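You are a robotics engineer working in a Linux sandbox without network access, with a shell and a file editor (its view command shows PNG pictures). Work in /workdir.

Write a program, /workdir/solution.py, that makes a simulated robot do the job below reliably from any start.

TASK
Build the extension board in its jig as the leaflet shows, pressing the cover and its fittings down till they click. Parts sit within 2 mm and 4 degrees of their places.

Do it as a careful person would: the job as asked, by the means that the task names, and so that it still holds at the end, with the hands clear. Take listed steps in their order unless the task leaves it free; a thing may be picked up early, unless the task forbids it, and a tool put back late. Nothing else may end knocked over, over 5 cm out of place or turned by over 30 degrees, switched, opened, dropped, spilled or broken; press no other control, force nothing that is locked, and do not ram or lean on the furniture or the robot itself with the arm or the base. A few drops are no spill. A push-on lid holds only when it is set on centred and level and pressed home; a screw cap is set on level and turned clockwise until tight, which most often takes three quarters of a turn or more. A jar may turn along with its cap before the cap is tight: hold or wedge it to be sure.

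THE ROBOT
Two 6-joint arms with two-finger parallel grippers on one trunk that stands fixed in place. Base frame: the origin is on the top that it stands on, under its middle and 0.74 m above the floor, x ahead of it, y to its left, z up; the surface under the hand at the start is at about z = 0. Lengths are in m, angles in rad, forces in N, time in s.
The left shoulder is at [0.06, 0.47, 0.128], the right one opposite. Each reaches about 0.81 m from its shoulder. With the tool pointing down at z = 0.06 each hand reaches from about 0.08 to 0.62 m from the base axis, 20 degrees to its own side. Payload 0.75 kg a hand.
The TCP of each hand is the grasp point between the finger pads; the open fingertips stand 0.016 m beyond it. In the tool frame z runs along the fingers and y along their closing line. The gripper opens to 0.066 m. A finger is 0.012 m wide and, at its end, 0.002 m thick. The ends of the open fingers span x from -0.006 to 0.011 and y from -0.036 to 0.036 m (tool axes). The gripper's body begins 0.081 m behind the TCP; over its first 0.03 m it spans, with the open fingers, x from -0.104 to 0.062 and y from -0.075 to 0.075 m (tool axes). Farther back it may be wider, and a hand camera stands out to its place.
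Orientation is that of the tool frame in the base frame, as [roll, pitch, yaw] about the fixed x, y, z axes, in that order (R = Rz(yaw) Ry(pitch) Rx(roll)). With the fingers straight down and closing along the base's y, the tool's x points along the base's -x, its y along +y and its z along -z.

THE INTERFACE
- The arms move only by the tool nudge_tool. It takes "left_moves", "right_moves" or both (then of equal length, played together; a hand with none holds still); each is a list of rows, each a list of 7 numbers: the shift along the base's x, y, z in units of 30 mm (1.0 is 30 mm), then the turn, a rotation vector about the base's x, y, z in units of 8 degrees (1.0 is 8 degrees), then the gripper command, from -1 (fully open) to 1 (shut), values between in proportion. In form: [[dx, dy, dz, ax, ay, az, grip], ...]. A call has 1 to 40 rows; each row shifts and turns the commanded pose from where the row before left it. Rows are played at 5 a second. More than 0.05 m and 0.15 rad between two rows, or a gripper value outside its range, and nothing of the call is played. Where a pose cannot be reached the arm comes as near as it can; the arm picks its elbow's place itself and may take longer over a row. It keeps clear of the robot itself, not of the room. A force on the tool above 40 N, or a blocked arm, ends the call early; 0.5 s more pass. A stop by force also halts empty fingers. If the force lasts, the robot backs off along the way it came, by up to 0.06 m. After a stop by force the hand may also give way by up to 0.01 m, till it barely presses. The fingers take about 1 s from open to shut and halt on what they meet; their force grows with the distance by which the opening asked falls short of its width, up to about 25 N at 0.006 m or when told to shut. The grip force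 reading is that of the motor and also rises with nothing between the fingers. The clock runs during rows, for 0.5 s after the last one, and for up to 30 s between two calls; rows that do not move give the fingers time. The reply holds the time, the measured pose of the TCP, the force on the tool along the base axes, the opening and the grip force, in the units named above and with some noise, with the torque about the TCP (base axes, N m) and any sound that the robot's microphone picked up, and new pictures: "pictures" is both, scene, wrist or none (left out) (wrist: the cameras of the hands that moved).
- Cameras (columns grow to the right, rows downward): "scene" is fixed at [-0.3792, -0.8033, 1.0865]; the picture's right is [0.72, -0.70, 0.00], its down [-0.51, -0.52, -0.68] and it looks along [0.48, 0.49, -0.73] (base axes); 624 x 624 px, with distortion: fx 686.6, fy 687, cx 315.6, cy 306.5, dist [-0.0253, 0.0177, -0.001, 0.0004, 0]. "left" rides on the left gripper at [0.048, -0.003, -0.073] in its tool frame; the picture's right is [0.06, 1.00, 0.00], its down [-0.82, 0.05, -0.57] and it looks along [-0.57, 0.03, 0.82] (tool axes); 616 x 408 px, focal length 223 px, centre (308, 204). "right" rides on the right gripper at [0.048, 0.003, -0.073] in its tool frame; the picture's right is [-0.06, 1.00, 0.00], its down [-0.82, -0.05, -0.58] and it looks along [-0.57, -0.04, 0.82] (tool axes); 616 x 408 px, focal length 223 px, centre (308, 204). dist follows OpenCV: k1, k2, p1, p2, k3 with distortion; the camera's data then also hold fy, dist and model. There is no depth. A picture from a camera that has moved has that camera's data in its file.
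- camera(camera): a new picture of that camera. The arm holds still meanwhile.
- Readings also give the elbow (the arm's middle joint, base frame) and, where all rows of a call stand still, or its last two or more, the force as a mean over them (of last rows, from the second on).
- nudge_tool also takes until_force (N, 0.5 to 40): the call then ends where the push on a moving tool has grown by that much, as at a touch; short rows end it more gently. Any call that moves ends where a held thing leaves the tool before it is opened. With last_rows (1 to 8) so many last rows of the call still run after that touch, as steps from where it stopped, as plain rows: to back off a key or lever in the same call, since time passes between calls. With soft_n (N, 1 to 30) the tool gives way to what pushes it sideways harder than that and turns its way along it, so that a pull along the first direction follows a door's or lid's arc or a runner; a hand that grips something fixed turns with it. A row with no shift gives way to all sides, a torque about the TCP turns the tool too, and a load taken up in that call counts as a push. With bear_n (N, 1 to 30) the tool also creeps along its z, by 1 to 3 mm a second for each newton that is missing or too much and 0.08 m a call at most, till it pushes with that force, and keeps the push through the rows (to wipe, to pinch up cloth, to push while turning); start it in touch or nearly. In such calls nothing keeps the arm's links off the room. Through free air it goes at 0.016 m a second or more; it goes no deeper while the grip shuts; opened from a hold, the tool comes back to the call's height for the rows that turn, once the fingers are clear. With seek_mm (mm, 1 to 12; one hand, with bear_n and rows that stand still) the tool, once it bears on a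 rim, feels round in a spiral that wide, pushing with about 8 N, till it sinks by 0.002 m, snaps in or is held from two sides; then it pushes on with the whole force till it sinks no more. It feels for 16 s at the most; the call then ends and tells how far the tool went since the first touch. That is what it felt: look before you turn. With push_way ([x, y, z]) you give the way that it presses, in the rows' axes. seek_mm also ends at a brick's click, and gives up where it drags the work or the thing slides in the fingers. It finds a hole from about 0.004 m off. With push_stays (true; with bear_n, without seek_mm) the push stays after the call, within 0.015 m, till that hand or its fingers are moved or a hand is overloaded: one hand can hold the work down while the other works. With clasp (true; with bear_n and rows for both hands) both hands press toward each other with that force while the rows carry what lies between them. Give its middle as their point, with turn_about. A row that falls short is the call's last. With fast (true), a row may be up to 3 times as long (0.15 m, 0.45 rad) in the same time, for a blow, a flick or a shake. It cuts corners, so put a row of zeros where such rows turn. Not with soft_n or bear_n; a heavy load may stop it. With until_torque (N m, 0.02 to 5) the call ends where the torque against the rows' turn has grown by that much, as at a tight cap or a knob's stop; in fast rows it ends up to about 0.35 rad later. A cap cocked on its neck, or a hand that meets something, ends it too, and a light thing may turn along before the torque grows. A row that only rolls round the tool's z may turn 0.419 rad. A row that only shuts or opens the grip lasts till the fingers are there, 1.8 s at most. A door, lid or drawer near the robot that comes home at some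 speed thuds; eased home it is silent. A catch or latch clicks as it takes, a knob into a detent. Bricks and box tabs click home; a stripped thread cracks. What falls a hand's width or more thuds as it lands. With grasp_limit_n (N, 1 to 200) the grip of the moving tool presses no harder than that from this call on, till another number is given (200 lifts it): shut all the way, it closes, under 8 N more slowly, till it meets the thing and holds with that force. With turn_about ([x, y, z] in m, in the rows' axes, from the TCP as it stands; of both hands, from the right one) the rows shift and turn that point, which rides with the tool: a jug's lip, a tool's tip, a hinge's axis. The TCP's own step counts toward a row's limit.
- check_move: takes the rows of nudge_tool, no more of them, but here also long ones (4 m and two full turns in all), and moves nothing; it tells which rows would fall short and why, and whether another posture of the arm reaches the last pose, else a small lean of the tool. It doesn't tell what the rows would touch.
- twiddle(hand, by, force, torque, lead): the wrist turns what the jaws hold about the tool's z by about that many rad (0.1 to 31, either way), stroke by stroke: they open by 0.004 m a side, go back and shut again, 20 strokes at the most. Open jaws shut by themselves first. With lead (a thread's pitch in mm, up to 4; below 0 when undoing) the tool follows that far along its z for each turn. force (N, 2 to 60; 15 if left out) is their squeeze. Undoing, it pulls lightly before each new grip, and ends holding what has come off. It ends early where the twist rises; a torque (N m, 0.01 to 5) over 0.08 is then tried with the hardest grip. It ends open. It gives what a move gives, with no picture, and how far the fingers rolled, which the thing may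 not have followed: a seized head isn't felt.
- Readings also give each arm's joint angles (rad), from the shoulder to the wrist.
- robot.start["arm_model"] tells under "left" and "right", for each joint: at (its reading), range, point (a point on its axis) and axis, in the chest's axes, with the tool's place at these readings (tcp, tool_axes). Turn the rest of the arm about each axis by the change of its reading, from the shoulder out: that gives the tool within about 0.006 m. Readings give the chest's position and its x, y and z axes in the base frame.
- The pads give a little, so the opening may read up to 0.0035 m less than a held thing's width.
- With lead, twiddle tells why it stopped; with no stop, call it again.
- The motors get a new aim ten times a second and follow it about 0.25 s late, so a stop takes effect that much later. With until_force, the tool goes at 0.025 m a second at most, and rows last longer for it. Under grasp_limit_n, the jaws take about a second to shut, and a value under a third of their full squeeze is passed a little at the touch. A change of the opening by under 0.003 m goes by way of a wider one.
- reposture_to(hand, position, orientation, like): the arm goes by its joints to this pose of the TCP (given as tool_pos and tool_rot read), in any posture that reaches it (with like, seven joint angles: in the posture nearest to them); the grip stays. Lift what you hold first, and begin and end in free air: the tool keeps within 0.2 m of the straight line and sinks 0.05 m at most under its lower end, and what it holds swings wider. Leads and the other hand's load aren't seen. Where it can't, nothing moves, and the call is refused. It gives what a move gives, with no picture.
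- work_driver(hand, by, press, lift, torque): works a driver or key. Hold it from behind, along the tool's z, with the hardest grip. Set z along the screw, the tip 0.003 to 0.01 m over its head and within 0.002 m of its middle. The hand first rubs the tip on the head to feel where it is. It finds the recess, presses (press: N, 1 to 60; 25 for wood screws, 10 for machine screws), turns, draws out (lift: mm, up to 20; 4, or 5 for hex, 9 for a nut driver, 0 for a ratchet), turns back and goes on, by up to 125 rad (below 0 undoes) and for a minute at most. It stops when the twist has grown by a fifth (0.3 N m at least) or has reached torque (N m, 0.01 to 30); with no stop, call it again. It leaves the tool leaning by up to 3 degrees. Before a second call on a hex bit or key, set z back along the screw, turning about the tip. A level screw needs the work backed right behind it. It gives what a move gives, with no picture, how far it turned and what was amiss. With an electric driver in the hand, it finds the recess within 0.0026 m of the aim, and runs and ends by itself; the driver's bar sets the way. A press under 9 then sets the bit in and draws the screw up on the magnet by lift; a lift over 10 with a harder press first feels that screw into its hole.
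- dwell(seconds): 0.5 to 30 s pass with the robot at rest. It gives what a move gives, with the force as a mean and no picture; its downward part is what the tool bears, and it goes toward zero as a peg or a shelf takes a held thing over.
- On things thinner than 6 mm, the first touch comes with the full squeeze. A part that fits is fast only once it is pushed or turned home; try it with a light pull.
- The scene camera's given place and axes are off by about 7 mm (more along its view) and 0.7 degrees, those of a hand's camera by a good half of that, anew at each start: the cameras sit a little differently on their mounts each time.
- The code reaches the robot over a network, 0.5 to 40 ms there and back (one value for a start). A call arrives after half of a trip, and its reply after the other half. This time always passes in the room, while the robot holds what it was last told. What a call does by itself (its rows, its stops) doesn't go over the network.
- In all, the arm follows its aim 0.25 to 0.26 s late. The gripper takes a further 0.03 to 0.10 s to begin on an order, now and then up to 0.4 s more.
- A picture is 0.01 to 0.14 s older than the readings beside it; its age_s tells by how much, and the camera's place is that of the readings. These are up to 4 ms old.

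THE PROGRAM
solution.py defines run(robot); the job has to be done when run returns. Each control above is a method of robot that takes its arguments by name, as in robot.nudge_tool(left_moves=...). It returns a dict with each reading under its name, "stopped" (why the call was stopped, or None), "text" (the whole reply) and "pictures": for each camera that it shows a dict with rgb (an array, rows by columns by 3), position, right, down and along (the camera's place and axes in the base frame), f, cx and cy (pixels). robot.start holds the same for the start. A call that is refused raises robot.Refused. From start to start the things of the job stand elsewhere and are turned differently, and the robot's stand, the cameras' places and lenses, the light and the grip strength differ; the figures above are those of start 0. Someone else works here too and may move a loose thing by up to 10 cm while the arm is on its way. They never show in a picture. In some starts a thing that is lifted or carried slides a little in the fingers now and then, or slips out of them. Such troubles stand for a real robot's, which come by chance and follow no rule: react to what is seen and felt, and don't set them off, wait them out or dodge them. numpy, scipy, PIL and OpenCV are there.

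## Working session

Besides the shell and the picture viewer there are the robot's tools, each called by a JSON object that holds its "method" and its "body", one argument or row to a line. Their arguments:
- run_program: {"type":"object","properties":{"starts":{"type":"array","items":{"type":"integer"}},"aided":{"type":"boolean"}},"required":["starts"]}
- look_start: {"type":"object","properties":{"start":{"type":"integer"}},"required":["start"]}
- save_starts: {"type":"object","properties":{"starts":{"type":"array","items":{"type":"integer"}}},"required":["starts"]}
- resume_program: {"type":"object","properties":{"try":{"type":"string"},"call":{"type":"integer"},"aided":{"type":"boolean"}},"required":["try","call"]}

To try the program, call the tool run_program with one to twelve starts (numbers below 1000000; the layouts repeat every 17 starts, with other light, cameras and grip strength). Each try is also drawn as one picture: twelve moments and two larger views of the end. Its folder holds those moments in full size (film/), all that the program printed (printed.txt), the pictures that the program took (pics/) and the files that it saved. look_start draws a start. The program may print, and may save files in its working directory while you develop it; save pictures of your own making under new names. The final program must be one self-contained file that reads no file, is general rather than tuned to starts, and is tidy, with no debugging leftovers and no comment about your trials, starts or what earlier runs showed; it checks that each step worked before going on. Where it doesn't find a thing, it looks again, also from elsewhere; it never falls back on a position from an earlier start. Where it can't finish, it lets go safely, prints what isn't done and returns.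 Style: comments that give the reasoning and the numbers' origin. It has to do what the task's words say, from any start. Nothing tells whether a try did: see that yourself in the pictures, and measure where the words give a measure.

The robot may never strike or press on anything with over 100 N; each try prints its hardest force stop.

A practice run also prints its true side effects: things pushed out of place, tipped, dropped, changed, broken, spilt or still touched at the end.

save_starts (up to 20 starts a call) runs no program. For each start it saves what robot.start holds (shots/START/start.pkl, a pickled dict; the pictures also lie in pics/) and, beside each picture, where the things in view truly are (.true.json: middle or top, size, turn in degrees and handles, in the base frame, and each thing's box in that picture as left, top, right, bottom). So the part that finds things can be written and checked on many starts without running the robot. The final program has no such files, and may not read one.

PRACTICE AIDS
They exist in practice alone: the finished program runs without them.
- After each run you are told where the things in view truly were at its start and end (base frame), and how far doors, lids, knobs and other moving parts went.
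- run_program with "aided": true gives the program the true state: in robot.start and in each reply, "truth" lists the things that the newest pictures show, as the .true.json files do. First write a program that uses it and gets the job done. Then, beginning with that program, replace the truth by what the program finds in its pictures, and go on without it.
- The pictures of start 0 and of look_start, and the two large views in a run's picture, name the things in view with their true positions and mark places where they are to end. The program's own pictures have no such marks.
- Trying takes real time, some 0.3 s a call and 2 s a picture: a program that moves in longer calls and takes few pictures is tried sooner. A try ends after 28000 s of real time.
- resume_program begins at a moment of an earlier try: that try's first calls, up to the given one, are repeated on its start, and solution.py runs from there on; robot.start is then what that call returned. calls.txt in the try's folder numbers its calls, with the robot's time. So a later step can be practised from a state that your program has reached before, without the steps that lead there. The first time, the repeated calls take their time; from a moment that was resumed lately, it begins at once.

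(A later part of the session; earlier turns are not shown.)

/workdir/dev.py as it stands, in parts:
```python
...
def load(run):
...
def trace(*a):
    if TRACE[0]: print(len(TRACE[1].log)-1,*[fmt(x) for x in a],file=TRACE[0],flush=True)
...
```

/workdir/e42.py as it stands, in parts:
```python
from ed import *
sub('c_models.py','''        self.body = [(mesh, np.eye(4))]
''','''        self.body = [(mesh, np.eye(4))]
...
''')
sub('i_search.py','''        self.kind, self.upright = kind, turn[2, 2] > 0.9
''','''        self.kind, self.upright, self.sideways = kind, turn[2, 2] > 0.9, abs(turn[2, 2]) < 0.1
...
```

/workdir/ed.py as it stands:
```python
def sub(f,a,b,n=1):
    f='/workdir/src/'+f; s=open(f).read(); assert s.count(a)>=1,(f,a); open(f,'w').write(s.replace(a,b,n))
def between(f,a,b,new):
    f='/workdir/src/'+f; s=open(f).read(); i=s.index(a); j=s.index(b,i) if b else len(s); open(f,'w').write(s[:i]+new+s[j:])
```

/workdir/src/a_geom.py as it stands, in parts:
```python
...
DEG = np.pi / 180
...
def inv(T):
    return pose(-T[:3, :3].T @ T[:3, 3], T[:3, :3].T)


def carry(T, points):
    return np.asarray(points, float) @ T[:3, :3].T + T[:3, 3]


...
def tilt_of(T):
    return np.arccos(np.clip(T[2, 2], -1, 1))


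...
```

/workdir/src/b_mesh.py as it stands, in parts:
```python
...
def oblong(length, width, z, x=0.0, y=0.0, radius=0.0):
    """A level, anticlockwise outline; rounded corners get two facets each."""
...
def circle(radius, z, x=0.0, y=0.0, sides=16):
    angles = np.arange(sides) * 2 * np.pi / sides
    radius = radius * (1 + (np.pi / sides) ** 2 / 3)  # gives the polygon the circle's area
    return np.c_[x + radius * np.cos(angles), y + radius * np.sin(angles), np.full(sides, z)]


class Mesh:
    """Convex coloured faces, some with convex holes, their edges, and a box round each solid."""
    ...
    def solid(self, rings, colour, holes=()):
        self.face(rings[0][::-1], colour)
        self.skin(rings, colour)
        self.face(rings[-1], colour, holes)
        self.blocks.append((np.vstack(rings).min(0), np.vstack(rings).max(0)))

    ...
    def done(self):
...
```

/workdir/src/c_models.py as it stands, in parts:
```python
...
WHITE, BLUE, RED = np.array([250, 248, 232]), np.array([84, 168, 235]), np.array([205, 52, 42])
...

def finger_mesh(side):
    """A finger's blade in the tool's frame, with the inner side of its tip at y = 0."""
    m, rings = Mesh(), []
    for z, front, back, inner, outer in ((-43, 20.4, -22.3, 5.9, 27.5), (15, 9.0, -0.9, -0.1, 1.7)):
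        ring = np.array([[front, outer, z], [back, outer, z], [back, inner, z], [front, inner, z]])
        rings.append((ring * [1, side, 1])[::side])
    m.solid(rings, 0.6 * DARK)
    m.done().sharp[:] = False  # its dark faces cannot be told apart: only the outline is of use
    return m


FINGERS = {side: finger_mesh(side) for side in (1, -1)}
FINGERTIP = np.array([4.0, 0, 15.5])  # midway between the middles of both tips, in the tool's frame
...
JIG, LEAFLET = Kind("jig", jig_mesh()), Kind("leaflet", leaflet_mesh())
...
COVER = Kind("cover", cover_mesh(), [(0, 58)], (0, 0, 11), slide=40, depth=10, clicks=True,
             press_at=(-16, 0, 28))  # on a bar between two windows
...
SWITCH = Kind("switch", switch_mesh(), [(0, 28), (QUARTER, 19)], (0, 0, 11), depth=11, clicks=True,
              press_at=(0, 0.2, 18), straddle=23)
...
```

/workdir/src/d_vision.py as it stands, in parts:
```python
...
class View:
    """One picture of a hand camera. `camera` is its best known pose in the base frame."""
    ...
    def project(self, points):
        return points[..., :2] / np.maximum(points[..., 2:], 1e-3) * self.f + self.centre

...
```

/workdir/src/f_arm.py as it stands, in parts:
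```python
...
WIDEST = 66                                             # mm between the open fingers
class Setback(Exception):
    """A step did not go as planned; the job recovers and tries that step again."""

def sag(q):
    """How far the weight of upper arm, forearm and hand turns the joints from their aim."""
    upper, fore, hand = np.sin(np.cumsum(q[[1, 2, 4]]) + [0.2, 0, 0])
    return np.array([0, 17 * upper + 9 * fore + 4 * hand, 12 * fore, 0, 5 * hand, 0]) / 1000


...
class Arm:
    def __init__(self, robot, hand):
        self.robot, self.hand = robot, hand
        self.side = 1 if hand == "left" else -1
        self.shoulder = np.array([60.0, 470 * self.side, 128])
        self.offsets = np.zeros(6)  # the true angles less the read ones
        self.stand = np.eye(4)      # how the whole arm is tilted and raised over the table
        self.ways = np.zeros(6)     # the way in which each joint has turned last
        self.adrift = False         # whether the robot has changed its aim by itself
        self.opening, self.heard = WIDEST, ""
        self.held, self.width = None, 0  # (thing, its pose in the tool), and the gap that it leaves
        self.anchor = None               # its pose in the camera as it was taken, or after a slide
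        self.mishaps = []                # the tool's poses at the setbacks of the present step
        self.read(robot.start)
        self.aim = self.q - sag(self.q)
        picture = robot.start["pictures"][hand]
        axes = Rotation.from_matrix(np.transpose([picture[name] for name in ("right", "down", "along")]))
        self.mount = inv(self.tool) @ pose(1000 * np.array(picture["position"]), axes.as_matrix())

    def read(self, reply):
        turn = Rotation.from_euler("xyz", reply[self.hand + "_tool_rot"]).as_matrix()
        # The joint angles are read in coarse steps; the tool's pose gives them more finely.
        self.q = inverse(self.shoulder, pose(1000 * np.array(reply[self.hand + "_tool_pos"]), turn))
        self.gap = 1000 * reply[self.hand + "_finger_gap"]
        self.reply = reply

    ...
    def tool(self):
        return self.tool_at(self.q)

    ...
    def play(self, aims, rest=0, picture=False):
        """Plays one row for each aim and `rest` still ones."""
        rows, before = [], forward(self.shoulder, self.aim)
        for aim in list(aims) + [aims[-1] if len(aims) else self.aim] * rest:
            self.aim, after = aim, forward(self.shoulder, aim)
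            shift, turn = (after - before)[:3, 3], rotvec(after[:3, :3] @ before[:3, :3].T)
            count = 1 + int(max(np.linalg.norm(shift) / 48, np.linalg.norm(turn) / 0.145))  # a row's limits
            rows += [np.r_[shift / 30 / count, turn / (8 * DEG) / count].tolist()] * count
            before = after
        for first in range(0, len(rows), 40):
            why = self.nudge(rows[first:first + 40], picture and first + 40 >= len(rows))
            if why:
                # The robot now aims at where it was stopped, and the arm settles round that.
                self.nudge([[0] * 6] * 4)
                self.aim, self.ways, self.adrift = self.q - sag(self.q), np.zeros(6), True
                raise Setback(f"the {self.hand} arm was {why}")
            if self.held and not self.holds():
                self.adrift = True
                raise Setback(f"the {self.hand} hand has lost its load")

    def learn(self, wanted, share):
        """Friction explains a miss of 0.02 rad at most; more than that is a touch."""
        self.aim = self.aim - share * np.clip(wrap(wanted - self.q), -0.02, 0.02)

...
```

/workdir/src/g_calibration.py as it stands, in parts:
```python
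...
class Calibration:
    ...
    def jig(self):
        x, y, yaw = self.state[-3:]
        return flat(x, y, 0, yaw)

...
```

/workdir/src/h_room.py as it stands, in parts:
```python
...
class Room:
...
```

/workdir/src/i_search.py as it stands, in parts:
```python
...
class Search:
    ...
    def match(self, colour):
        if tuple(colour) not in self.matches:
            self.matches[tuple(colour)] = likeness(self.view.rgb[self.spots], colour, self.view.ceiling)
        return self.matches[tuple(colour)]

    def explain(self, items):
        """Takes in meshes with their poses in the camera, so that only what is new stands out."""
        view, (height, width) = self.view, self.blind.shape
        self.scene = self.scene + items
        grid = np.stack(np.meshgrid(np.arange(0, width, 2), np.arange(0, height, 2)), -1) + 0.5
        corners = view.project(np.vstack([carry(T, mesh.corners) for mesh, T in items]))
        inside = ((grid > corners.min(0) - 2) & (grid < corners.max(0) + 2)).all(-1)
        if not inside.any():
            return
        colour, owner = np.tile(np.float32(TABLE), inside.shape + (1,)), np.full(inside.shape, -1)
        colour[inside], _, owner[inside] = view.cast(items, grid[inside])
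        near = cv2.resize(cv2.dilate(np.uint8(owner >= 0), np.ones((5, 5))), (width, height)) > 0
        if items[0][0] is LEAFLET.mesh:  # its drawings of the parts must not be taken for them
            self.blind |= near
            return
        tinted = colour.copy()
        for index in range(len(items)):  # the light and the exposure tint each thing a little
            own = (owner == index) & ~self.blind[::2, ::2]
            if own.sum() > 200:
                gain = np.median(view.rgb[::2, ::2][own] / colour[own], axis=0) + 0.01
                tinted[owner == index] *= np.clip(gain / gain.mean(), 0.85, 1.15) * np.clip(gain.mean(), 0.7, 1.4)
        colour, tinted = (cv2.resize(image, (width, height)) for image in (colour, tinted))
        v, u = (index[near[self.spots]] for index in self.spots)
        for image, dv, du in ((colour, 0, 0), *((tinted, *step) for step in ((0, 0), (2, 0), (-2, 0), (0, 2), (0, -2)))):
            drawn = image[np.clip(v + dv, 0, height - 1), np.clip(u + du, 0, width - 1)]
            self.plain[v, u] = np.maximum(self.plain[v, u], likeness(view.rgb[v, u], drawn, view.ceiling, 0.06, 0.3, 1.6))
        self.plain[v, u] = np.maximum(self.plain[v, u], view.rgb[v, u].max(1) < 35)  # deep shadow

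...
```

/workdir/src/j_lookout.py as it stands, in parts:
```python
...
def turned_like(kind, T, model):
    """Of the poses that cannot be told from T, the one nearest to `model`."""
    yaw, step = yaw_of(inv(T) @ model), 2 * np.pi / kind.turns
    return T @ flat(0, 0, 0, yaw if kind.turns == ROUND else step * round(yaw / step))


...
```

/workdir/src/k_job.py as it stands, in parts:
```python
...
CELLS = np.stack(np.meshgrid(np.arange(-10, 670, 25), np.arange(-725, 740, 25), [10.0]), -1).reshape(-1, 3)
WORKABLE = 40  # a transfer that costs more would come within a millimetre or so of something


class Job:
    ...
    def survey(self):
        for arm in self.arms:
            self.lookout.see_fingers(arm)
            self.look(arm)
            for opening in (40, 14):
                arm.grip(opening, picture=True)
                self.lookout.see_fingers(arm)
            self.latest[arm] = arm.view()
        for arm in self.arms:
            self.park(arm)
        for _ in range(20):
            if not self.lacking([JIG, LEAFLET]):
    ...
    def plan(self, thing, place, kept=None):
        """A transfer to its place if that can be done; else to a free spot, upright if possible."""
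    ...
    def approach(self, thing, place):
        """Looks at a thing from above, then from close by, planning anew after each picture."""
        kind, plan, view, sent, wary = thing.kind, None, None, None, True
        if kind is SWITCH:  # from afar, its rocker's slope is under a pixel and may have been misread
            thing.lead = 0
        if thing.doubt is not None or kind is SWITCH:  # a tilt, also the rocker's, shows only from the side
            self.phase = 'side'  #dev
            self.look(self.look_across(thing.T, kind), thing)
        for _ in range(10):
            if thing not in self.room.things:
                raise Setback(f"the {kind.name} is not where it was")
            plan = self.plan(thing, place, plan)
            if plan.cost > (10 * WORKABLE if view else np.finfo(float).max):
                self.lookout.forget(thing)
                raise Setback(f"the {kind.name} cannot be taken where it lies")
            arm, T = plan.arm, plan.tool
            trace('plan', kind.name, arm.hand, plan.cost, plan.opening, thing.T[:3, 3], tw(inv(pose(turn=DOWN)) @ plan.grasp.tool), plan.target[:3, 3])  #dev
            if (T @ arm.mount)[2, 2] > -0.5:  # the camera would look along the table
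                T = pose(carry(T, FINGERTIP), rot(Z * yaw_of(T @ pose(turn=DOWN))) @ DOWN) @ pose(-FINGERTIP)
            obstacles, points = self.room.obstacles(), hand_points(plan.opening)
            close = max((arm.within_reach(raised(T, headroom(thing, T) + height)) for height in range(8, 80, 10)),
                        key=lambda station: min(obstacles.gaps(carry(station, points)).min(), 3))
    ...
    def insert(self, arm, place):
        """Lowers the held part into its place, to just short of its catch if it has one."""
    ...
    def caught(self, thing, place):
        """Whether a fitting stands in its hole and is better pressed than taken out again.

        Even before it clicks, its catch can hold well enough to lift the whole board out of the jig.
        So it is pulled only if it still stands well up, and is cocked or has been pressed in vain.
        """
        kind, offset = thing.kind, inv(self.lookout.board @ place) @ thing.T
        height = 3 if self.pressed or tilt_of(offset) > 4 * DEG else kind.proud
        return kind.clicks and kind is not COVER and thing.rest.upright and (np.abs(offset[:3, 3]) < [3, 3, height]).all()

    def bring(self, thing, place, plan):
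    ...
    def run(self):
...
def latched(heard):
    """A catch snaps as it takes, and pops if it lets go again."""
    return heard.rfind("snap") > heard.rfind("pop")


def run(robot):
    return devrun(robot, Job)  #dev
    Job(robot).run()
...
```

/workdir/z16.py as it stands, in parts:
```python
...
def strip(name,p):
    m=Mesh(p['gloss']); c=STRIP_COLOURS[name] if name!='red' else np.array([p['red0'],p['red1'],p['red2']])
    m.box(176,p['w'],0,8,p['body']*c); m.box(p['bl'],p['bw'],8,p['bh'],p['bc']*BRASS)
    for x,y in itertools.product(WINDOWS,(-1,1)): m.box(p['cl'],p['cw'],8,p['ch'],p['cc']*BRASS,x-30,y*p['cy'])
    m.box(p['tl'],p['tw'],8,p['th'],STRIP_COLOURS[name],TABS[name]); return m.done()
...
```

```bash
cd /workdir && cat src/b_mesh.py && sed -n 1,110p src/d_vision.py
```

```text
from a_geom import *
#<
# ---------------------------------------------------------------------------------------------
# Meshes
# ---------------------------------------------------------------------------------------------

def oblong(length, width, z, x=0.0, y=0.0, radius=0.0):
    """A level, anticlockwise outline; rounded corners get two facets each."""
    points = []
    for quarter, (sx, sy) in enumerate(((1, 1), (-1, 1), (-1, -1), (1, -1))):
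        for angle in (np.array([0, 0.5, 1]) + quarter) * np.pi / 2 if radius else [0]:
            points.append([x + sx * (length / 2 - radius) + radius * np.cos(angle),
                           y + sy * (width / 2 - radius) + radius * np.sin(angle), z])
    return np.array(points)


def circle(radius, z, x=0.0, y=0.0, sides=16):
    angles = np.arange(sides) * 2 * np.pi / sides
    radius = radius * (1 + (np.pi / sides) ** 2 / 3)  # gives the polygon the circle's area
    return np.c_[x + radius * np.cos(angles), y + radius * np.sin(angles), np.full(sides, z)]


class Mesh:
    """Convex coloured faces, some with convex holes, their edges, and a box round each solid."""

    def __init__(self, gloss=0.0):
        self.faces, self.colours, self.blocks = [], [], []
        self.gloss = gloss  # how brightly its upright faces mirror the table

    def face(self, outline, colour, holes=()):
        self.faces.append([np.asarray(outline, float), *holes])
        self.colours.append(colour)

    def skin(self, rings, colour):
        """Walls between outlines. Going upward they face out, going downward they line a hole."""
        for low, high in zip(rings, rings[1:]):
            for i in range(len(low)):
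                self.face([low[i - 1], low[i], high[i], high[i - 1]], colour)

    def solid(self, rings, colour, holes=()):
        self.face(rings[0][::-1], colour)
        self.skin(rings, colour)
        self.face(rings[-1], colour, holes)
        self.blocks.append((np.vstack(rings).min(0), np.vstack(rings).max(0)))

    def mark(self, outline, colour):
        """A flat patch of colour. Its outline is returned, to be cut out of the face round it."""
        self.face(outline, colour)
        return outline

    def pit(self, outline, depth, wall, floor=None):
        """Lines a hole. Its outline is returned, to be cut out of the face round it."""
        self.skin([outline, outline - [0, 0, depth]], wall)
        if floor is not None:
            self.face(outline - [0, 0, depth], floor)
        return outline

    def box(self, length, width, bottom, top, colour, x=0.0, y=0.0):
        self.solid([oblong(length, width, z, x, y) for z in (bottom, top)], colour)

    def done(self):
        self.colours = np.array(self.colours, float)
        outlines = [rings[0] for rings in self.faces]
        normals = np.array([np.cross(o, np.roll(o, -1, 0)).sum(0) for o in outlines])
        self.normals = normals / np.linalg.norm(normals, axis=1)[:, None]
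        self.anchors = np.array([o[0] for o in outlines])
        rings = [ring for face in self.faces for ring in face]
        self.corners = np.vstack(rings)
        self.successors = np.vstack([np.roll(ring, -1, 0) for ring in rings])
        bounds = np.cumsum([0] + [len(ring) for ring in rings])
        spans = iter(zip(bounds, bounds[1:]))
        self.spans = [[slice(*next(spans)) for _ in face] for face in self.faces]
        self.starts = np.array([span[0].start for span in self.spans])
        shared = {}
        for f, span in enumerate(self.spans):
            for i in range(span[0].start, span[-1].stop):
                ends = (tuple(self.corners[i].round(3)), tuple(self.successors[i].round(3)))
                shared.setdefault(frozenset(ends), []).append((i, f))
        self.edges = np.array([users[0][0] for users in shared.values()])
        self.sides = np.array([(users[0][1], users[-1][1]) for users in shared.values()])
        a, b = self.sides.T
        self.sharp = ((a == b) | ((self.normals[a] * self.normals[b]).sum(1) < 0.8)
                      | (self.colours[a] != self.colours[b]).any(1))
        self.low, self.high = self.corners.min(0), self.corners.max(0)
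        return self
from c_models import *
#<
# ---------------------------------------------------------------------------------------------
# Fitting meshes to a picture. Across every visible edge of a mesh, the colour profile that the
# meshes predict is slid over the picture's; the pose that explains most matches is then sought.
# ---------------------------------------------------------------------------------------------

STEP = 0.5   # px between the points of a profile
HALF = 7     # points on each side of an edge that a predicted profile has


def slopes(profiles):
    """Colour slopes along profiles. Shadows change only brightness, so its slope counts less."""
    slope = np.diff(profiles, axis=1)
    hue = ndimage.gaussian_filter1d(profiles[:, 1:] + profiles[:, :-1], 2 / STEP, 1, mode="nearest") + 4
    hue /= np.linalg.norm(hue, axis=2, keepdims=True)
    brightening = (slope * hue).sum(2, keepdims=True)
    return slope - brightening * hue + 0.5 * brightening / np.sqrt(3)


class View:
    """One picture of a hand camera. `camera` is its best known pose in the base frame."""

    def __init__(self, picture, camera):
        self.rgb = np.asarray(picture["rgb"], np.float32)[..., :3]
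        # Exposure and colour cast differ between pictures; the green table serves as a grey card.
        sample = self.rgb[::4, ::4].reshape(-1, 3)
        green = sample[(sample[:, 1] > 1.1 * sample[:, ::2].max(1)) & (sample[:, 1] > 45)]
        gain = np.float32(TABLE / np.median(green, axis=0) if len(green) > 150 else np.ones(3))
        self.rgb, self.ceiling = np.minimum(self.rgb, 250) * gain, np.float32(250) * gain  # brighter is burnt out
        self.f = picture["f"]
        self.centre = np.array([picture["cx"], picture["cy"]]) - 0.5  # pixel middles are whole
        self.size = np.array(self.rgb.shape[1::-1])
        self.camera = camera
        self.hidden = np.zeros(self.rgb.shape[:2], bool)
        self.toplight = 0.5  # share of the light on level faces that upright ones do not get

    @staticmethod
    def from_above(pitch):
        """An empty view from 100 m up, which is as good as a plan with `pitch` mm to the pixel."""
        return View(dict(rgb=np.zeros((1, 1, 3)), f=1e5 / pitch, cx=0.5, cy=0.5), pose((0, 0, 1e5), np.diag([-1, 1, -1])))

    def project(self, points):
        return points[..., :2] / np.maximum(points[..., 2:], 1e-3) * self.f + self.centre

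    def rays(self, uv):
        uv = np.asarray(uv, float)
        return np.concatenate([(uv - self.centre) / self.f, np.ones(uv.shape[:-1] + (1,))], -1)

    def ground(self, uv, z):
        """Where the rays through these pixels meet the level plane at height z."""
        rays = self.rays(uv) @ self.camera[:3, :3].T
        reach = (z - self.camera[2, 3]) / np.minimum(rays[..., 2:], -1e-3)
        return self.camera[:3, 3] + rays * reach

    def shows(self, uv, margin=1):
        inside = ((uv >= margin) & (uv <= self.size - 1 - margin)).all(-1)
        pixel = np.clip(np.round(uv), 0, self.size - 1).astype(int)
        return inside & ~self.hidden[pixel[..., 1], pixel[..., 0]]

    def sample(self, uv):
        uv = uv.astype(np.float32)
        return cv2.remap(np.asarray(self.rgb, np.float32), uv[..., 0], uv[..., 1], cv2.INTER_CUBIC,
                         borderMode=cv2.BORDER_REPLICATE)

    def cast(self, scene, uv):
        """Colour, depth and index of what `scene` (mesh, pose in camera) shows at these pixels."""
        order = np.argsort(uv[:, 0])
        u, v = uv[order].T
        rays = self.rays(uv[order])
        colour = np.tile(np.array(TABLE, float), (len(u), 1))
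        depth, owner = np.full(len(u), np.inf), np.full(len(u), -1)
        for index, (mesh, T) in enumerate(scene):
            corners = carry(T, mesh.corners)
            normals = mesh.normals @ T[:3, :3].T
            offsets = (normals * carry(T, mesh.anchors)).sum(1)
            pixels = self.project(corners)
            low = np.minimum.reduceat(pixels, mesh.starts)
            high = np.maximum.reduceat(pixels, mesh.starts)
            first, last = np.searchsorted(u, low[:, 0]), np.searchsorted(u, high[:, 0])
            wanted = ((offsets < 0) & (last > first) & (high[:, 1] > v.min()) & (low[:, 1] < v.max())
                      & (np.maximum.reduceat(corners[:, 2], mesh.starts) > 1))
            if not wanted.any():
                continue
            walls = np.cross(corners, carry(T, mesh.successors))
            up = np.clip(normals @ self.camera[2, :3, None], -0.3, 1)
            shaded = np.hypot(mesh.colours * (0.5 + self.toplight * up), mesh.gloss * TABLE * np.clip(1 - 2 * up, 0, 1))
            for f in np.flatnonzero(wanted):
                rows = v[first[f]:last[f]]
                hit = first[f] + np.flatnonzero((rows >= low[f, 1]) & (rows <= high[f, 1]))
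                for k, span in enumerate(mesh.spans[f]):
                    if len(hit):
                        hit = hit[((rays[hit] @ walls[span].T).max(1) <= 0) == (k == 0)]
                if len(hit):
                    along = offsets[f] / (rays[hit] @ normals[f])
                    nearer = along < depth[hit]
                    hit = hit[nearer]
                    depth[hit], owner[hit] = along[nearer], index
                    colour[hit] = shaded[f]
        back = np.argsort(order)
        return colour[back], depth[back], owner[back]

    def edge_points(self, mesh, T, spacing):
        """Points on the outline and creases of a mesh, with the edge's normal in the picture."""
        eye = inv(T)[:3, 3]
        facing = ((eye - mesh.anchors) * mesh.normals).sum(1) > 0
        seen = facing[mesh.sides].sum(1)
        edges = mesh.edges[(seen == 1) | ((seen == 2) & mesh.sharp)]
        a, b = mesh.corners[edges], mesh.successors[edges]
        # Steps of at most 0.5 mm are thinned to the wanted spacing, which is in pixels.
```

```bash
cd /workdir && export OMP_NUM_THREADS=1 && cat > lf1.py <<'E'
import sys; sys.path.insert(0,'src')
import dev,numpy as np,cv2
from k_job import *
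L=dev.load('057_start145')
print([t for t in L[0][2]['truth'] if t['name']=='leaflet'])
tiles=[]
for i in (159,160,161,242,270,274):
    n,k,r,note=L[i]
    if not r.get('pictures'): print(i,'nopic'); continue
    hand,p=list(r['pictures'].items())[0]
    nxt=L[i+1][3]
    a=0 if hand=='left' else 1
    class R: start=L[0][2]
    arm=Arm(R,hand); arm.read(r); arm.offsets,arm.mount,_,arm.stand=nxt[3][a]
    T=[t for nme,t,s in nxt[2] if nme=='leaflet'][0]
    view=View(p,arm.tool@arm.mount); im=cv2.cvtColor(p['rgb'],cv2.COLOR_RGB2BGR).copy()
    im=cv2.resize(im,None,fx=1.25,fy=1.25)
    for pts,c in (([(-210,0,0),(210,0,0),(210,153,265),(-210,153,265)],(0,0,255)),([(-210,184,0),(210,184,0),(210,153,265),(-210,153,265)],(255,0,0))):
        pts=np.array(pts,float); 
        for a_,b_ in zip(pts,np.roll(pts,-1,0)):
            P=carry(inv(view.camera)@T,a_+np.linspace(0,1,60)[:,None]*(b_-a_)); uv=view.project(P[P[:,2]>10])*1.25
            for u in uv:
                if np.abs(u).max()<3000: cv2.circle(im,tuple(np.int32(u)),1,c,-1)
    tiles.append(im)
cv2.imwrite('/tmp/a.png',np.vstack([np.hstack(tiles[i:i+2]) for i in range(0,len(tiles)-1,2)]))
E
python lf1.py
```

```text
[{'name': 'leaflet', 'centre': [0.499, 0.025, 0.133], 'size': [0.42, 0.193, 0.265], 'yaw': -90.0, 'tilt': 0, 'foot_top_z': [0.0, 0.265]}]
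```

View /tmp/a.png

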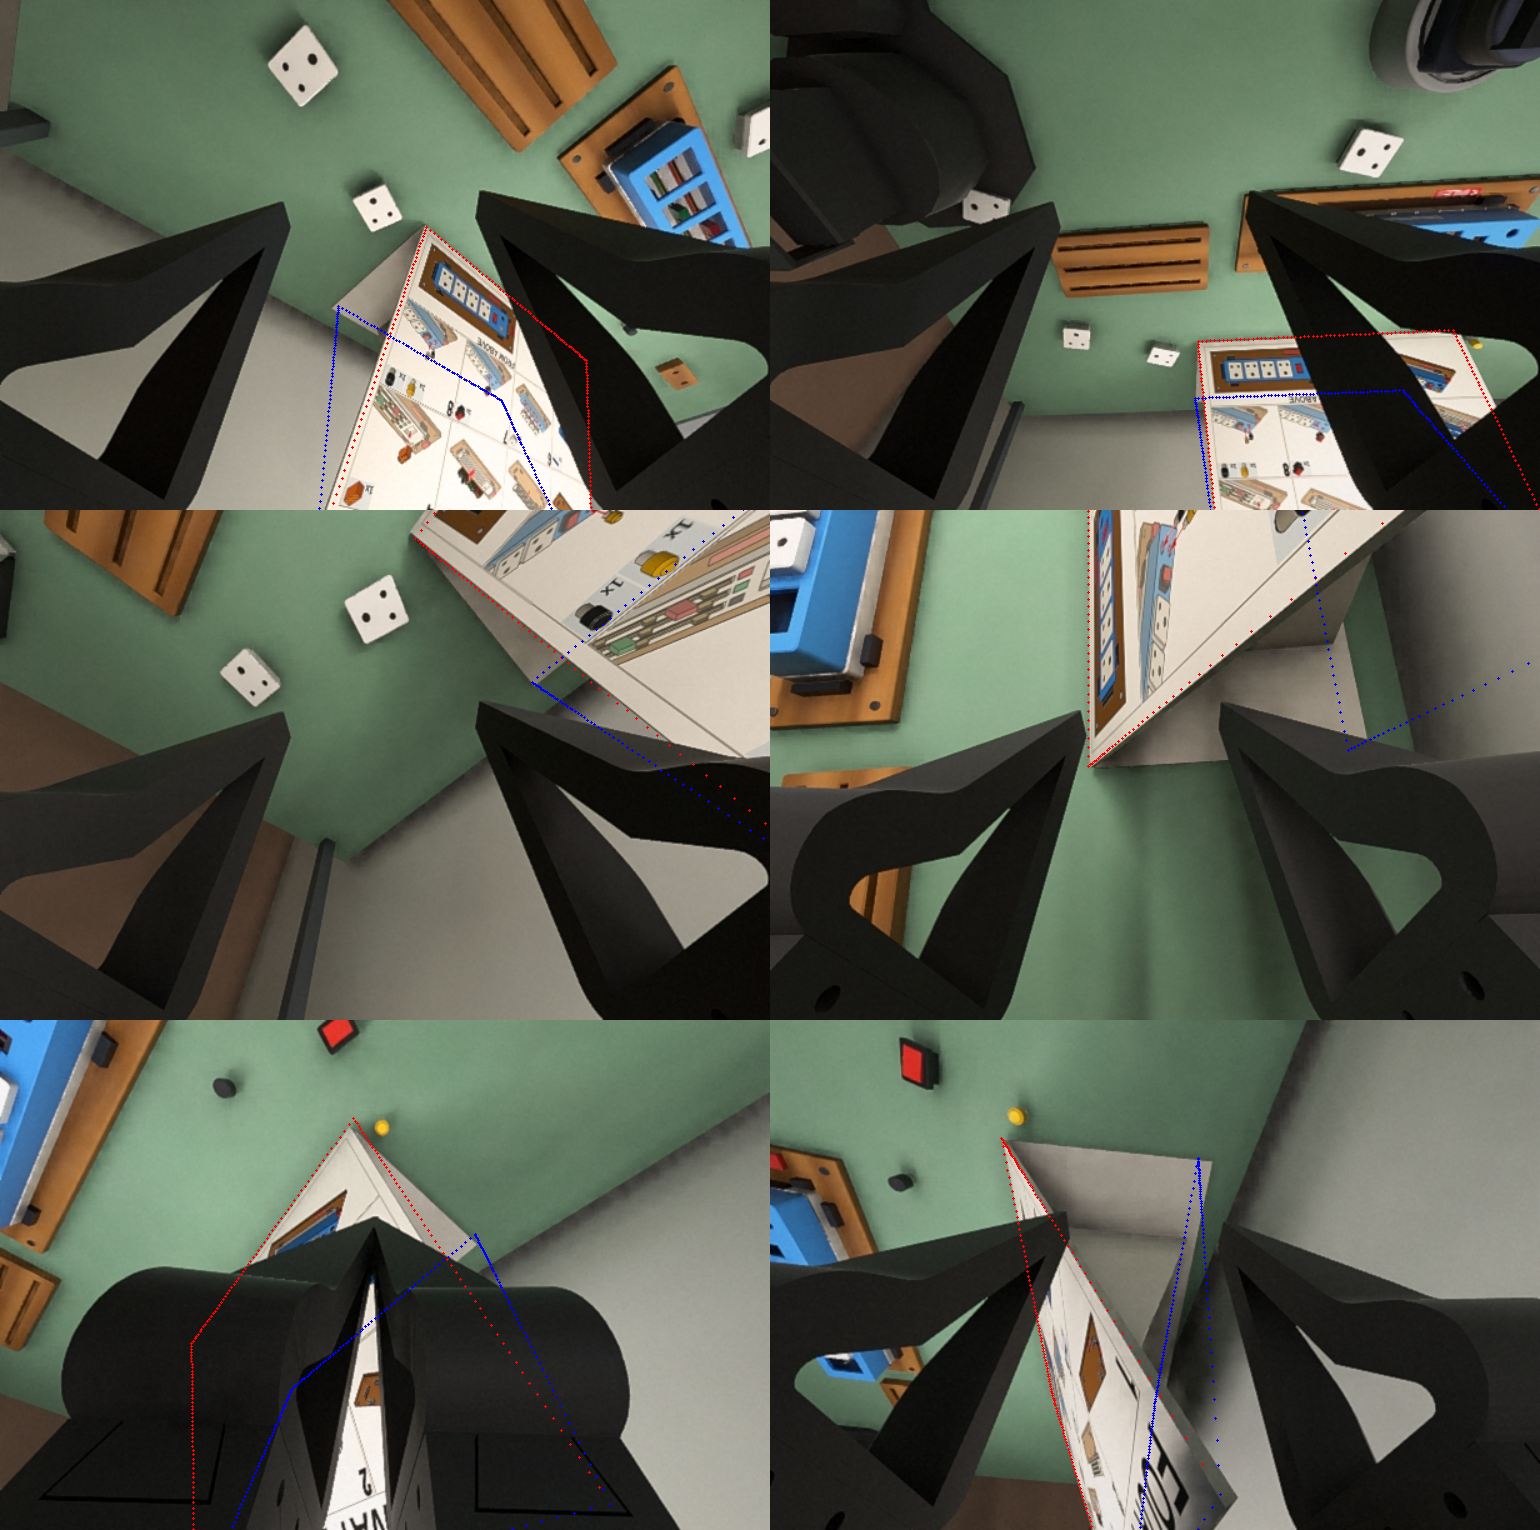

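```bash
cd /workdir && awk '/== cover/{f=1} f' runs/057_start147/trace.txt | grep -v " fit \| reject \| reg \| board " | head -60 | cut -c1-190; echo; for r in runs/0[45]*; do grep -H " plan " $r/trace.txt 2>/dev/null | awk '{for(i=3;i<=NF;i++) if($i=="left"||$i=="right"){ if($(i+1)+0>400) print $0; break}}' | head -2 | cut -c1-150; done
```

```text
133 == cover 400.00
134 seat terminal block 0.53 0.51 150 [0.7 0.4 0.9] [-0.3 -0.2 0.6 -0.1 0.2 0.0] [-0.6 -0.4 0.6 -0.7 0.7 0.3]
134 truth [-3.3 -1.8 0.8 0.1 0.0 0.0]
136 seat green strip 0.53 0.52 581 [0.0 0.4 0.1] [0.0 0.1 0.0 0.1 0.0 -0.2] [-0.0 0.3 0.0 0.6 -0.0 -0.1]
136 truth [-3.6 -1.0 0.4 -0.1 0.0 0.2]
137 seat black strip 0.56 0.55 589 [0.2 0.6 0.2] [-0.2 0.1 -0.1 -0.1 -0.1 -0.2] [-0.2 -0.3 0.0 -2.0 -0.0 -0.2]
137 truth [-3.7 -0.8 0.2 -0.1 0.0 0.2]
138 seat red strip 0.53 0.52 645 [0.5 1.1 0.3] [0.4 -0.4 -0.1 -0.0 -0.1 -0.1] [0.5 -0.8 0.1 -1.5 0.0 0.2]
138 truth [-4.0 -2.2 0.4 -0.0 0.0 0.2]
138 plan cover left 0.34 66 [408.6 54.2 0.0] [-4.0 0.0 -26.5 0.0 0.0 0.0] [304.0 -22.8 22.2]
139 plan cover left -0.66 66 [408.9 54.9 0.0] [-4.0 0.0 -26.5 0.0 0.0 0.0] [304.4 -23.2 22.0]
140 plan cover left -0.66 66 [409.1 54.7 0.0] [-4.0 0.0 -26.5 0.0 0.0 0.0] [304.4 -23.3 22.0]
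141 home [1.1 0.8 -0.3] 0.32
142 home [-0.2 -0.3 -0.5] 0.19
146 grasp 57.20 [1.2 1.2 2.4 0.1 -0.0 -0.2] [-3.1 -1.7 0.0 0.4 0.0 0.0]
147 hand 0.35 0.35 1280 [-0.0 -0.1 -0.1 -0.0 -0.2 -0.0] [-0.0 -0.1 -0.1 -0.1 -0.2 -0.0] 57.20
147 truth [-3.8 -1.6 0.3 0.2 0.0 0.2]
148 hand 0.31 0.31 1278 [0.0 -0.0 -0.1 -0.1 -0.2 -0.1] [0.0 -0.1 -0.0 -0.0 -0.2 0.0] 57.20
148 truth [-4.0 -1.1 -0.1 -0.3 1.0 0.4]
149 hand 0.35 0.34 1282 [-0.1 -0.0 -0.0 -0.1 -0.2 -0.0] [-0.1 -0.0 -0.0 -0.2 -0.2 -0.1] 57.20
149 truth [-4.2 -0.9 0.1 0.1 0.0 0.3]
150 home [-0.0 -0.3 0.0] 0.07
150 over [-0.3 0.0 13.5 -0.1 0.1 0.0]
152 in [-0.1 0.9 1.9 -0.1 0.0 -0.1] () [-4.1 -1.1 0.2 0.2 0.0 0.1]
154 seat cover 0.39 0.40 1052 [0.3 1.0 1.8] [-0.1 0.3 1.0 -0.1 0.2 -0.2] [-0.2 0.4 1.0 0.2 0.3 -0.2]
154 truth [-3.6 -0.9 0.8 -0.0 0.0 0.3]
156 home [1.8 0.2 7.5] 0.49
157 home [-1.6 -2.1 5.5] 0.37
158 home [-0.0 -1.3 2.5] 0.27
159 home [-0.8 -0.0 -4.1] 0.23
160 home [-0.8 0.5 -4.2] 0.30
161 home [-0.4 1.0 -4.6] 0.36
161 EV setback cover press something is in the way of the left hand
161 == cover 470.80
163 EV adrift [-2.2 6.6 5.1 2.1 -5.1 -3.3]
165 plan cover right 0.20 66 [304.6 -22.9 23.3] [4.0 0.0 -26.5 -0.0 -0.0 -180.0] [450.0 -300.0 0.0]
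167 plan cover right -0.80 66 [304.9 -22.7 22.7] [4.0 0.0 -26.5 -0.0 -0.0 -180.0] [450.0 -270.0 0.0]
168 plan cover right -0.80 66 [304.8 -23.1 23.0] [4.0 0.0 -26.5 -0.0 -0.0 -180.0] [120.0 -180.0 0.0]
169 home [-0.2 0.0 0.3] 0.05
174 grasp 57.20 [0.5 0.3 2.5 -0.0 0.2 0.2] [-3.8 -0.9 -1.0 0.1 0.0 0.1]
174 EV setback cover descend the cover has snapped in under the fingers
174 == cover 491.80
178 plan cover left 0.27 66 [304.5 -23.3 21.9] [4.0 0.0 -26.5 -0.0 -0.0 -180.0] [360.0 240.0 0.0]
180 plan cover left -0.73 66 [304.7 -22.8 21.8] [4.0 0.0 -26.5 -0.0 -0.0 -180.0] [360.0 210.0 0.0]
181 plan cover left -0.72 66 [304.8 -23.6 22.3] [4.0 0.0 -26.5 -0.0 -0.0 -180.0] [330.0 240.0 0.0]
182 home [0.8 0.3 0.6] 0.21
186 grasp 57.20 [-1.9 0.0 1.3 -0.1 -0.3 0.2] [-3.8 -0.3 -0.3 0.1 0.0 0.1]
187 hand 0.29 0.29 1234 [-0.1 -0.1 0.1 -0.0 -0.1 -0.3] [-0.1 -0.1 0.1 -0.1 -0.2 -0.4] 57.20
187 truth [-4.5 -0.6 -0.2 0.1 1.0 0.7]
188 hand 0.33 0.34 1238 [-0.2 -0.1 0.1 0.0 -0.2 -0.3] [-0.1 -0.1 0.2 0.1 -0.1 -0.3] 57.20
188 truth [-3.5 -1.5 -0.2 0.2 1.0 0.3]
189 home [-0.5 1.5 -5.4] 0.34
190 home [-0.1 0.6 -5.2] 0.17
191 home [-0.5 1.0 -5.0] 0.30
191 EV setback cover aside something is in the way of the left hand
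191 == cover 581.20
192 EV adrift [-2.3 -20.1 -9.3 -2.4 15.1 -5.3]
193 hand 0.33 0.32 1243 [-0.1 -0.0 -0.1 0.1 -0.1 -0.3] [-0.1 -0.0 -0.1 0.1 -0.0 -0.3] 57.20
193 truth [-4.1 -1.2 0.1 -0.3 0.0 0.5]
194 home [-0.0 2.1 -5.0] 0.64

runs/041_start124/trace.txt:222 plan socket right 235748.33 56 [672.9 -223.9 0.0] [-0.0 10.0 -25.6 18.8 18.8 -88.6] [302.8 -170.4 39.0]
runs/057_start145/trace.txt:241 plan socket right 5838.57 47 [459.9 -173.1 22.6] [-0.0 11.2 -27.7 42.9 -42.9 82.4] [420.0 -270.0 0.0]
runs/057_start145/trace.txt:245 plan socket right 871.04 53 [551.9 -171.6 23.7] [-14.5 0.0 -23.8 0.0 45.0 0.0] [390.0 -300.0 0.0]
```

```bash
cd /workdir && grep -c "in the way" runs/0[345]*/trace.txt 2>/dev/null | grep -v ":0"; python - <<'E'
import glob,re,collections,numpy as np
# distribution of z-miss of the first and last tries of home_in
first=[];n=0
for f in sorted(glob.glob('/workdir/runs/05*/trace.txt')+glob.glob('/workdir/runs/04[5-9]*/trace.txt')):
    prev=None;seq=[]
    for line in open(f):
        m=re.match(r'(\d+) home \[(\S+) (\S+) (\S+)\]',line)
        if m:
            seq.append(float(m[4]))
        elif seq:
            first.append((seq,f,line[:40]));seq=[]
z0=np.array([s[0][0] for s in first]); print(len(z0),np.percentile(z0,[0,0.5,2,10,50,90,98,99.5,100]))
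for s,f,l in first:
    if abs(s[0])>5.5 or min(s)<-3.6: print(f[14:26],s,l.strip())
E
```

```text
runs/030_start58/trace.txt:3
runs/030_start61/trace.txt:1
runs/033_start75/trace.txt:1
runs/034_start75/trace.txt:2
runs/056_start135/trace.txt:4
runs/057_start147/trace.txt:4
1205 [-12.8    -6.688  -3.6    -1.5    -0.2     1.3     3.976   6.098   7.7  ]
050_start112 [5.6, 4.3, 4.7, 4.9, 3.3, 1.2] 69 grasp 7.00 [0.3 -0.6 -0.4 -0.0 0.1 -0
050_start112 [-12.8, -9.8, -5.3, -2.8, -2.3] 78 over [-0.3 0.2 13.8 0.1 0.5 -0.1]
050_start112 [-6.0, -3.0] 244 grasp 44.80 [0.6 1.0 1.3 -0.1 0.0 0.
050_start125 [0.6, 5.8, 2.1, -4.4, -2.6, -1.6, 1.7, -0.7, -0.3] 97 over [-1.0 -0.4 11.8 -0.0 0.1 -0.1]
050_start125 [-4.2, 0.3, 0.9, -1.7, 4.8, 2.0, 4.6, 0.4] 226 press 3 [0.9 -1.1 1.1] (snap) 0.00
050_start129 [-3.5, -9.5, 3.8, -2.6, 5.4, 5.9, -0.4, 5.5, 3.4] 211 press 3 [3.3 -1.2 2.8] (snap) 0.00
050_start129 [-4.0, -0.8, 1.7] 222 grasp 45.10 [2.2 1.8 3.3 -0.2 0.5 0.
050_start129 [-4.5, -2.4] 252 grasp 45.10 [-0.5 1.6 0.4 0.0 -0.2 0
050_start130 [6.7, 3.0, 2.3, 0.6, -0.4] 170 press 3 [0.1 -0.0 1.4] (snap) 0.00
050_start206 [-6.1, -1.1] 159 press 3 [-0.2 -0.7 0.7] (snap) 0.00
051_start116 [7.3, 7.3, 7.1, 5.6, 2.1] 206 press 3 [0.8 -1.6 2.0] (snap) 0.00
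051_start116 [-5.8, -1.9, -1.4, -1.2, 1.1] 218 grasp 44.80 [-0.1 0.5 -0.1 0.3 0.2 0
051_start127 [-4.8, -0.6] 241 grasp 44.80 [0.4 1.0 0.3 -0.1 -0.1 0
051_start127 [-4.9, -0.5] 265 press 3 [-1.4 -0.9 1.6] (snap) 0.00
054_start132 [-4.4, 7.5, 0.2] 192 press 3 [-0.2 -1.1 1.3] (snap) 0.00
054_start133 [7.2, 3.1, 4.7, 6.8, 4.6, 3.3, 1.6] 181 over [0.2 -0.3 12.9 0.0 -0.1 0.2]
054_start141 [1.0, 5.0, 1.1, -1.1, 3.4, 3.9, 1.7, 2.8, -4.5] 317 over [0.9 0.2 19.0 0.4 -0.6 -0.0]
055_start132 [-3.7, -0.2] 81 grasp 6.80 [0.1 1.0 0.9 0.1 -0.2 -0.0
055_start133 [-6.1, -2.7, -0.2] 163 over [-0.3 -0.4 13.7 0.0 0.2 0.1]
055_start133 [-4.9, -0.6] 189 grasp 38.90 [1.0 -0.7 1.5 -0.1 0.4 0
056_start135 [5.7, 1.0] 150 grasp 56.90 [1.9 -0.1 1.6 0.0 0.4 -0
056_start135 [-6.8, 0.8, -0.0, -0.5] 253 press 3 [0.4 -0.7 0.6] (snap) 0.00
057_start138 [-6.7, -1.6, -1.6, 1.8] 187 over [-0.1 0.1 11.7 -0.0 -0.2 0.0]
057_start138 [7.7, 5.1, 4.2, 1.6, -5.6, 3.3, 5.2, 2.8] 245 over [0.0 -0.7 11.7 -0.2 -0.3 -0.1]
057_start139 [-7.6, -2.4] 164 grasp 44.90 [0.8 1.0 1.9 -0.3 -0.1 0
057_start139 [6.6, 3.2, 1.0] 188 press 3 [1.5 -1.5 1.3] (snap) 0.00
057_start139 [-7.9, -1.6] 197 grasp 44.90 [1.0 -0.2 2.4 0.1 -0.1 0
057_start140 [6.1, 3.4, 2.6] 348 EV setback pilot lens descend the fi
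057_start142 [-4.4, 0.1] 221 press 3 [0.9 -0.9 0.4] (snap) 0.00
057_start144 [-7.2, -3.0, -0.8] 200 grasp 44.70 [0.6 0.7 1.5 0.0 0.1 0.0
057_start146 [-9.2, -6.9, -2.7, -1.0, 2.6, 1.0, -0.8] 87 over [0.3 -0.2 12.3 0.1 0.1 -0.1]
057_start146 [6.0, -3.2, 1.9] 153 grasp 57.00 [0.3 0.2 2.6 0.1 -0.2 -0
057_start147 [7.5, 5.5, 2.5, -4.1, -4.2, -4.6] 161 EV setback cover press something is
057_start147 [-5.4, -5.2, -5.0] 191 EV setback cover aside something is
057_start147 [-5.0, -4.8, -4.7] 196 EV setback cover aside something is
057_start147 [-5.2, -5.0, -4.8] 201 EV setback cover aside something is
057_start147 [-5.0, -4.9, -4.6] 210 reg 0.22 1741 [0.6 -0.1 -0.7 -0.0 0.
```

```bash
cd /workdir && cat ed.py && grep -n "heard" src/*.py | cut -c1-170 && grep -n "Arm(" *.py src/*.py | head -20
```

```text
def sub(f,a,b,n=1):
    f='/workdir/src/'+f; s=open(f).read(); assert s.count(a)>=1,(f,a); open(f,'w').write(s.replace(a,b,n))
def between(f,a,b,new):
    f='/workdir/src/'+f; s=open(f).read(); i=s.index(a); j=s.index(b,i) if b else len(s); open(f,'w').write(s[:i]+new+s[j:])
src/f_arm.py:49:        self.opening, self.heard = WIDEST, ""
src/f_arm.py:103:        self.heard += " " + (self.reply.get("heard") or "")
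src/k_job.py:269:        if latched(arm.heard) and self.on_board(thing):
src/k_job.py:328:            return latched(arm.heard) or offset()[2] < height and np.hypot(*offset()[:2]) < 4
src/k_job.py:346:            trace('in', tw(inv(lookout.board @ place) @ thing.T), arm.heard.split(), truth_of(thing, arm.reply))  #dev
src/k_job.py:349:                trace('in', tw(inv(lookout.board @ place) @ thing.T), arm.heard.split(), truth_of(thing, arm.reply))  #dev
src/k_job.py:357:        """Presses on a part with the fingertips, ever harder, till it is heard to snap in."""
src/k_job.py:377:            trace('press', force, carry(inv(thing.T) @ arm.tool, FINGERTIP) - kind.press_at, arm.heard.split(), arm.gap)  #dev
src/k_job.py:378:            if latched(arm.heard):
src/k_job.py:400:            if not (seen or latched(arm.heard) or self.verify(arm, thing)):
src/k_job.py:402:            if kind.clicks and not latched(arm.heard):
src/k_job.py:404:                if not latched(arm.heard):
src/k_job.py:444:        place, arm.heard = turned_like(kind, place, seat), ""
src/k_job.py:470:            arm.heard = ""
src/k_job.py:539:def latched(heard):
src/k_job.py:541:    return heard.rfind("snap") > heard.rfind("pop")
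g3.py:29:        A=Arm(robot,'right'); B=Arm(robot,'left')
j1.py:9:        s.robot=robot; s.arms=[Arm(robot,h) for h in('left','right')]; s.cal=Calibration(s.arms); s.room=Room()
lf1.py:14:    arm=Arm(R,hand); arm.read(r); arm.offsets,arm.mount,_,arm.stand=nxt[3][a]
m3.py:5:    r=R(); r.start=pickle.load(open(f'shots/{s}/start.pkl','rb')); a=Arm(r,c); v=a.view()
p1.py:7:    r=R(); r.start=pickle.load(open(f'shots/{s}/start.pkl','rb')); arms=[Arm(r,h) for h in('left','right')]
rv.py:7:    r=R(); r.start=L[0][2]; return [Arm(r,h) for h in('left','right')]
solution.py:1863:        self.arms, self.room = [Arm(robot, hand) for hand in ("left", "right")], Room()
x2.py:4:    arms=[Arm(robot,h) for h in('left','right')]; LOG=[]
x9.py:4:    arms=[Arm(robot,h) for h in('left','right')]; LOG=[]
src/k_job.py:13:        self.arms, self.room = [Arm(robot, hand) for hand in ("left", "right")], Room()
```

```bash
cd /workdir && export OMP_NUM_THREADS=1 && python - <<'E'
from ed import *
sub('f_arm.py','''def sag(q):''','''class Ear:
    """The robot's microphone. A catch snaps as it takes, and pops if it lets go again."""

    def __init__(self):
        self.latched = False

    def listen(self, reply):
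        heard = reply.get("heard") or ""
        if heard: trace('heard', heard)  #dev
        if "snap" in heard or "pop" in heard:
            self.latched = heard.rfind("snap") > heard.rfind("pop")


def sag(q):''')
sub('f_arm.py','''    def __init__(self, robot, hand):
        self.robot, self.hand = robot, hand
''','''    def __init__(self, robot, hand, ear):
        self.robot, self.hand, self.ear = robot, hand, ear
''')
sub('f_arm.py','''        self.opening, self.heard = WIDEST, ""
''','''        self.opening = WIDEST
''')
sub('f_arm.py','''        self.heard += " " + (self.reply.get("heard") or "")
''','''        self.ear.listen(self.reply)
''')
sub('f_arm.py','''                self.adrift = True
                raise Setback(f"something is in the way of the {self.hand} hand")
''','''                self.adrift = True
                if excess[-1] > 6:  # up to that, it may be friction, and the way down will tell
                    raise Setback(f"something is in the way of the {self.hand} hand")
                trace('EV stuck high', excess[-1])  #dev
                break
''')
sub('k_job.py','''        self.arms, self.room = [Arm(robot, hand) for hand in ("left", "right")], Room()
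''','''        self.ear, self.room = Ear(), Room()
        self.arms = [Arm(robot, hand, self.ear) for hand in ("left", "right")]
''')
sub('k_job.py','latched(arm.heard)','self.ear.latched',20)
sub('k_job.py','arm.heard.split()','self.ear.latched',20)
sub('k_job.py','''        place, arm.heard = turned_like(kind, place, seat), ""
''','''        place, self.ear.latched = turned_like(kind, place, seat), False
''')
sub('k_job.py','''        for arm in self.arms:
            arm.heard = ""
''','''        self.ear.latched = False
''')
between('k_job.py','def latched(heard):','def run(robot):','')
sub('k_job.py','''        """Whether a fitting stands in its hole and is better pressed than taken out again.

        Even before it clicks, its catch can hold well enough to lift the whole board out of the jig.
        So it is pulled only if it still stands well up, and is cocked or has been pressed in vain.
        """
        kind, offset = thing.kind, inv(self.lookout.board @ place) @ thing.T
        height = 3 if self.pressed or tilt_of(offset) > 4 * DEG else kind.proud
        return kind.clicks and kind is not COVER and thing.rest.upright and (np.abs(offset[:3, 3]) < [3, 3, height]).all()
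''','''        """Whether a part sits on its catch and is better pressed than taken out again.

        Even before it clicks, a fitting's catch can hold well enough to lift the whole board out of the
        jig. So it is pulled only if it still stands well up, and is cocked or has been pressed in vain.
        The cover comes off freely till it has clicked.
        """
        kind, offset = thing.kind, inv(self.lookout.board @ place) @ thing.T
        height = 3 if self.pressed or tilt_of(offset) > 4 * DEG else kind.proud
        holding = self.ear.latched if kind is COVER else kind.clicks
        return holding and thing.rest.upright and (np.abs(offset[:3, 3]) < [3, 3, height]).all()
''')
sub('k_job.py','''        if thing.doubt is not None or kind is SWITCH:  # a tilt, also the rocker's, shows only from the side
''','''        # A tilt, also the rocker's, shows only from the side. So does a thing with no room over it.
        if thing.doubt is not None or kind is SWITCH or self.plan(thing, place).cost > HOPELESS:
''')
sub('k_job.py','''            if plan.cost > (10 * WORKABLE if view else np.finfo(float).max):
''','''            if plan.cost > HOPELESS:
''')
sub('k_job.py','''WORKABLE = 40  # a transfer that costs more would come within a millimetre or so of something
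''','''# A transfer that costs more would come within a millimetre or so of something, or go 5 mm into it.
WORKABLE, HOPELESS = 40, 400
''')
sub('c_models.py','''def finger_mesh(side):''','''def easel_mesh():
    """The space that the leaflet takes up with its prop and its foot plate."""
    m = Mesh()
    m.solid([oblong(424, 197, 0, 0, 96.5), oblong(424, 4, 266, 0, 153)], WHITE)
    return m.done()


def finger_mesh(side):''')
sub('c_models.py','''FINGERS = {side''','''EASEL = easel_mesh()
FINGERS = {side''')
sub('i_search.py','''        self.scene = self.scene + items
''','''        self.scene = self.scene + items
        if items[0][0] is LEAFLET.mesh:
            items = [(EASEL, items[0][1])]
''')
sub('i_search.py','''        if items[0][0] is LEAFLET.mesh:  # its drawings of the parts must not be taken for them
''','''        if items[0][0] is EASEL:  # neither its drawings nor its white foot must be taken for parts
''')
E
grep -n "explain(" src/*.py | cut -c1-160; cat build.py; sed -n 1,40p rv.py
```

```text
src/i_search.py:109:    def explain(self, items):
src/j_lookout.py:179:        search.explain([(kind.mesh, seen)])
src/j_lookout.py:232:        search.explain([(kind.mesh, seen)])
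src/j_lookout.py:349:            search.explain([(thing.kind.mesh, inv(view.camera) @ thing.T) for thing in [self.jig] + self.room.built()])
import glob,sys
out=[]
for i,f in enumerate(sorted(glob.glob('/workdir/src/[a-z]_*.py'))):
    s=open(f).read(); out.append((s.split('#<\n',1)[1] if i else s).strip('\n'))
s='\n\n\n'.join(out)+'\n'
if len(sys.argv)>1 and sys.argv[1]=='dev': s="import sys; sys.path.insert(0,'/workdir')\n"+s
else: s=''.join(l for l in s.splitlines(True) if not l.rstrip().endswith('#dev'))
compile(s,'solution.py','exec'); open('/workdir/solution.py','w').write(s); print(len(s.splitlines()),'lines')
"""Views of a logged run, with the calibration that the run had (or none)."""
from vis import *
from h_room import *
from lay import truth,shot_truth,KIND
class R: pass
def arms_of(L):
    r=R(); r.start=L[0][2]; return [Arm(r,h) for h in('left','right')]
def views(run,logged=True):
    L=dev.load(run); arms=arms_of(L)
    for i,(n,k,r,note) in enumerate(L):
        for j,a in enumerate(arms):
            if a.hand in (r.get('pictures') or {}):
                a.read(r)
                if logged and i+1<len(L) and L[i+1][3]: a.offsets,a.mount,_,a.stand=(*L[i+1][3][3][j],np.eye(4))[:4]
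                v=a.view(); v.i,v.note,v.reply=i,note,r; yield v
```

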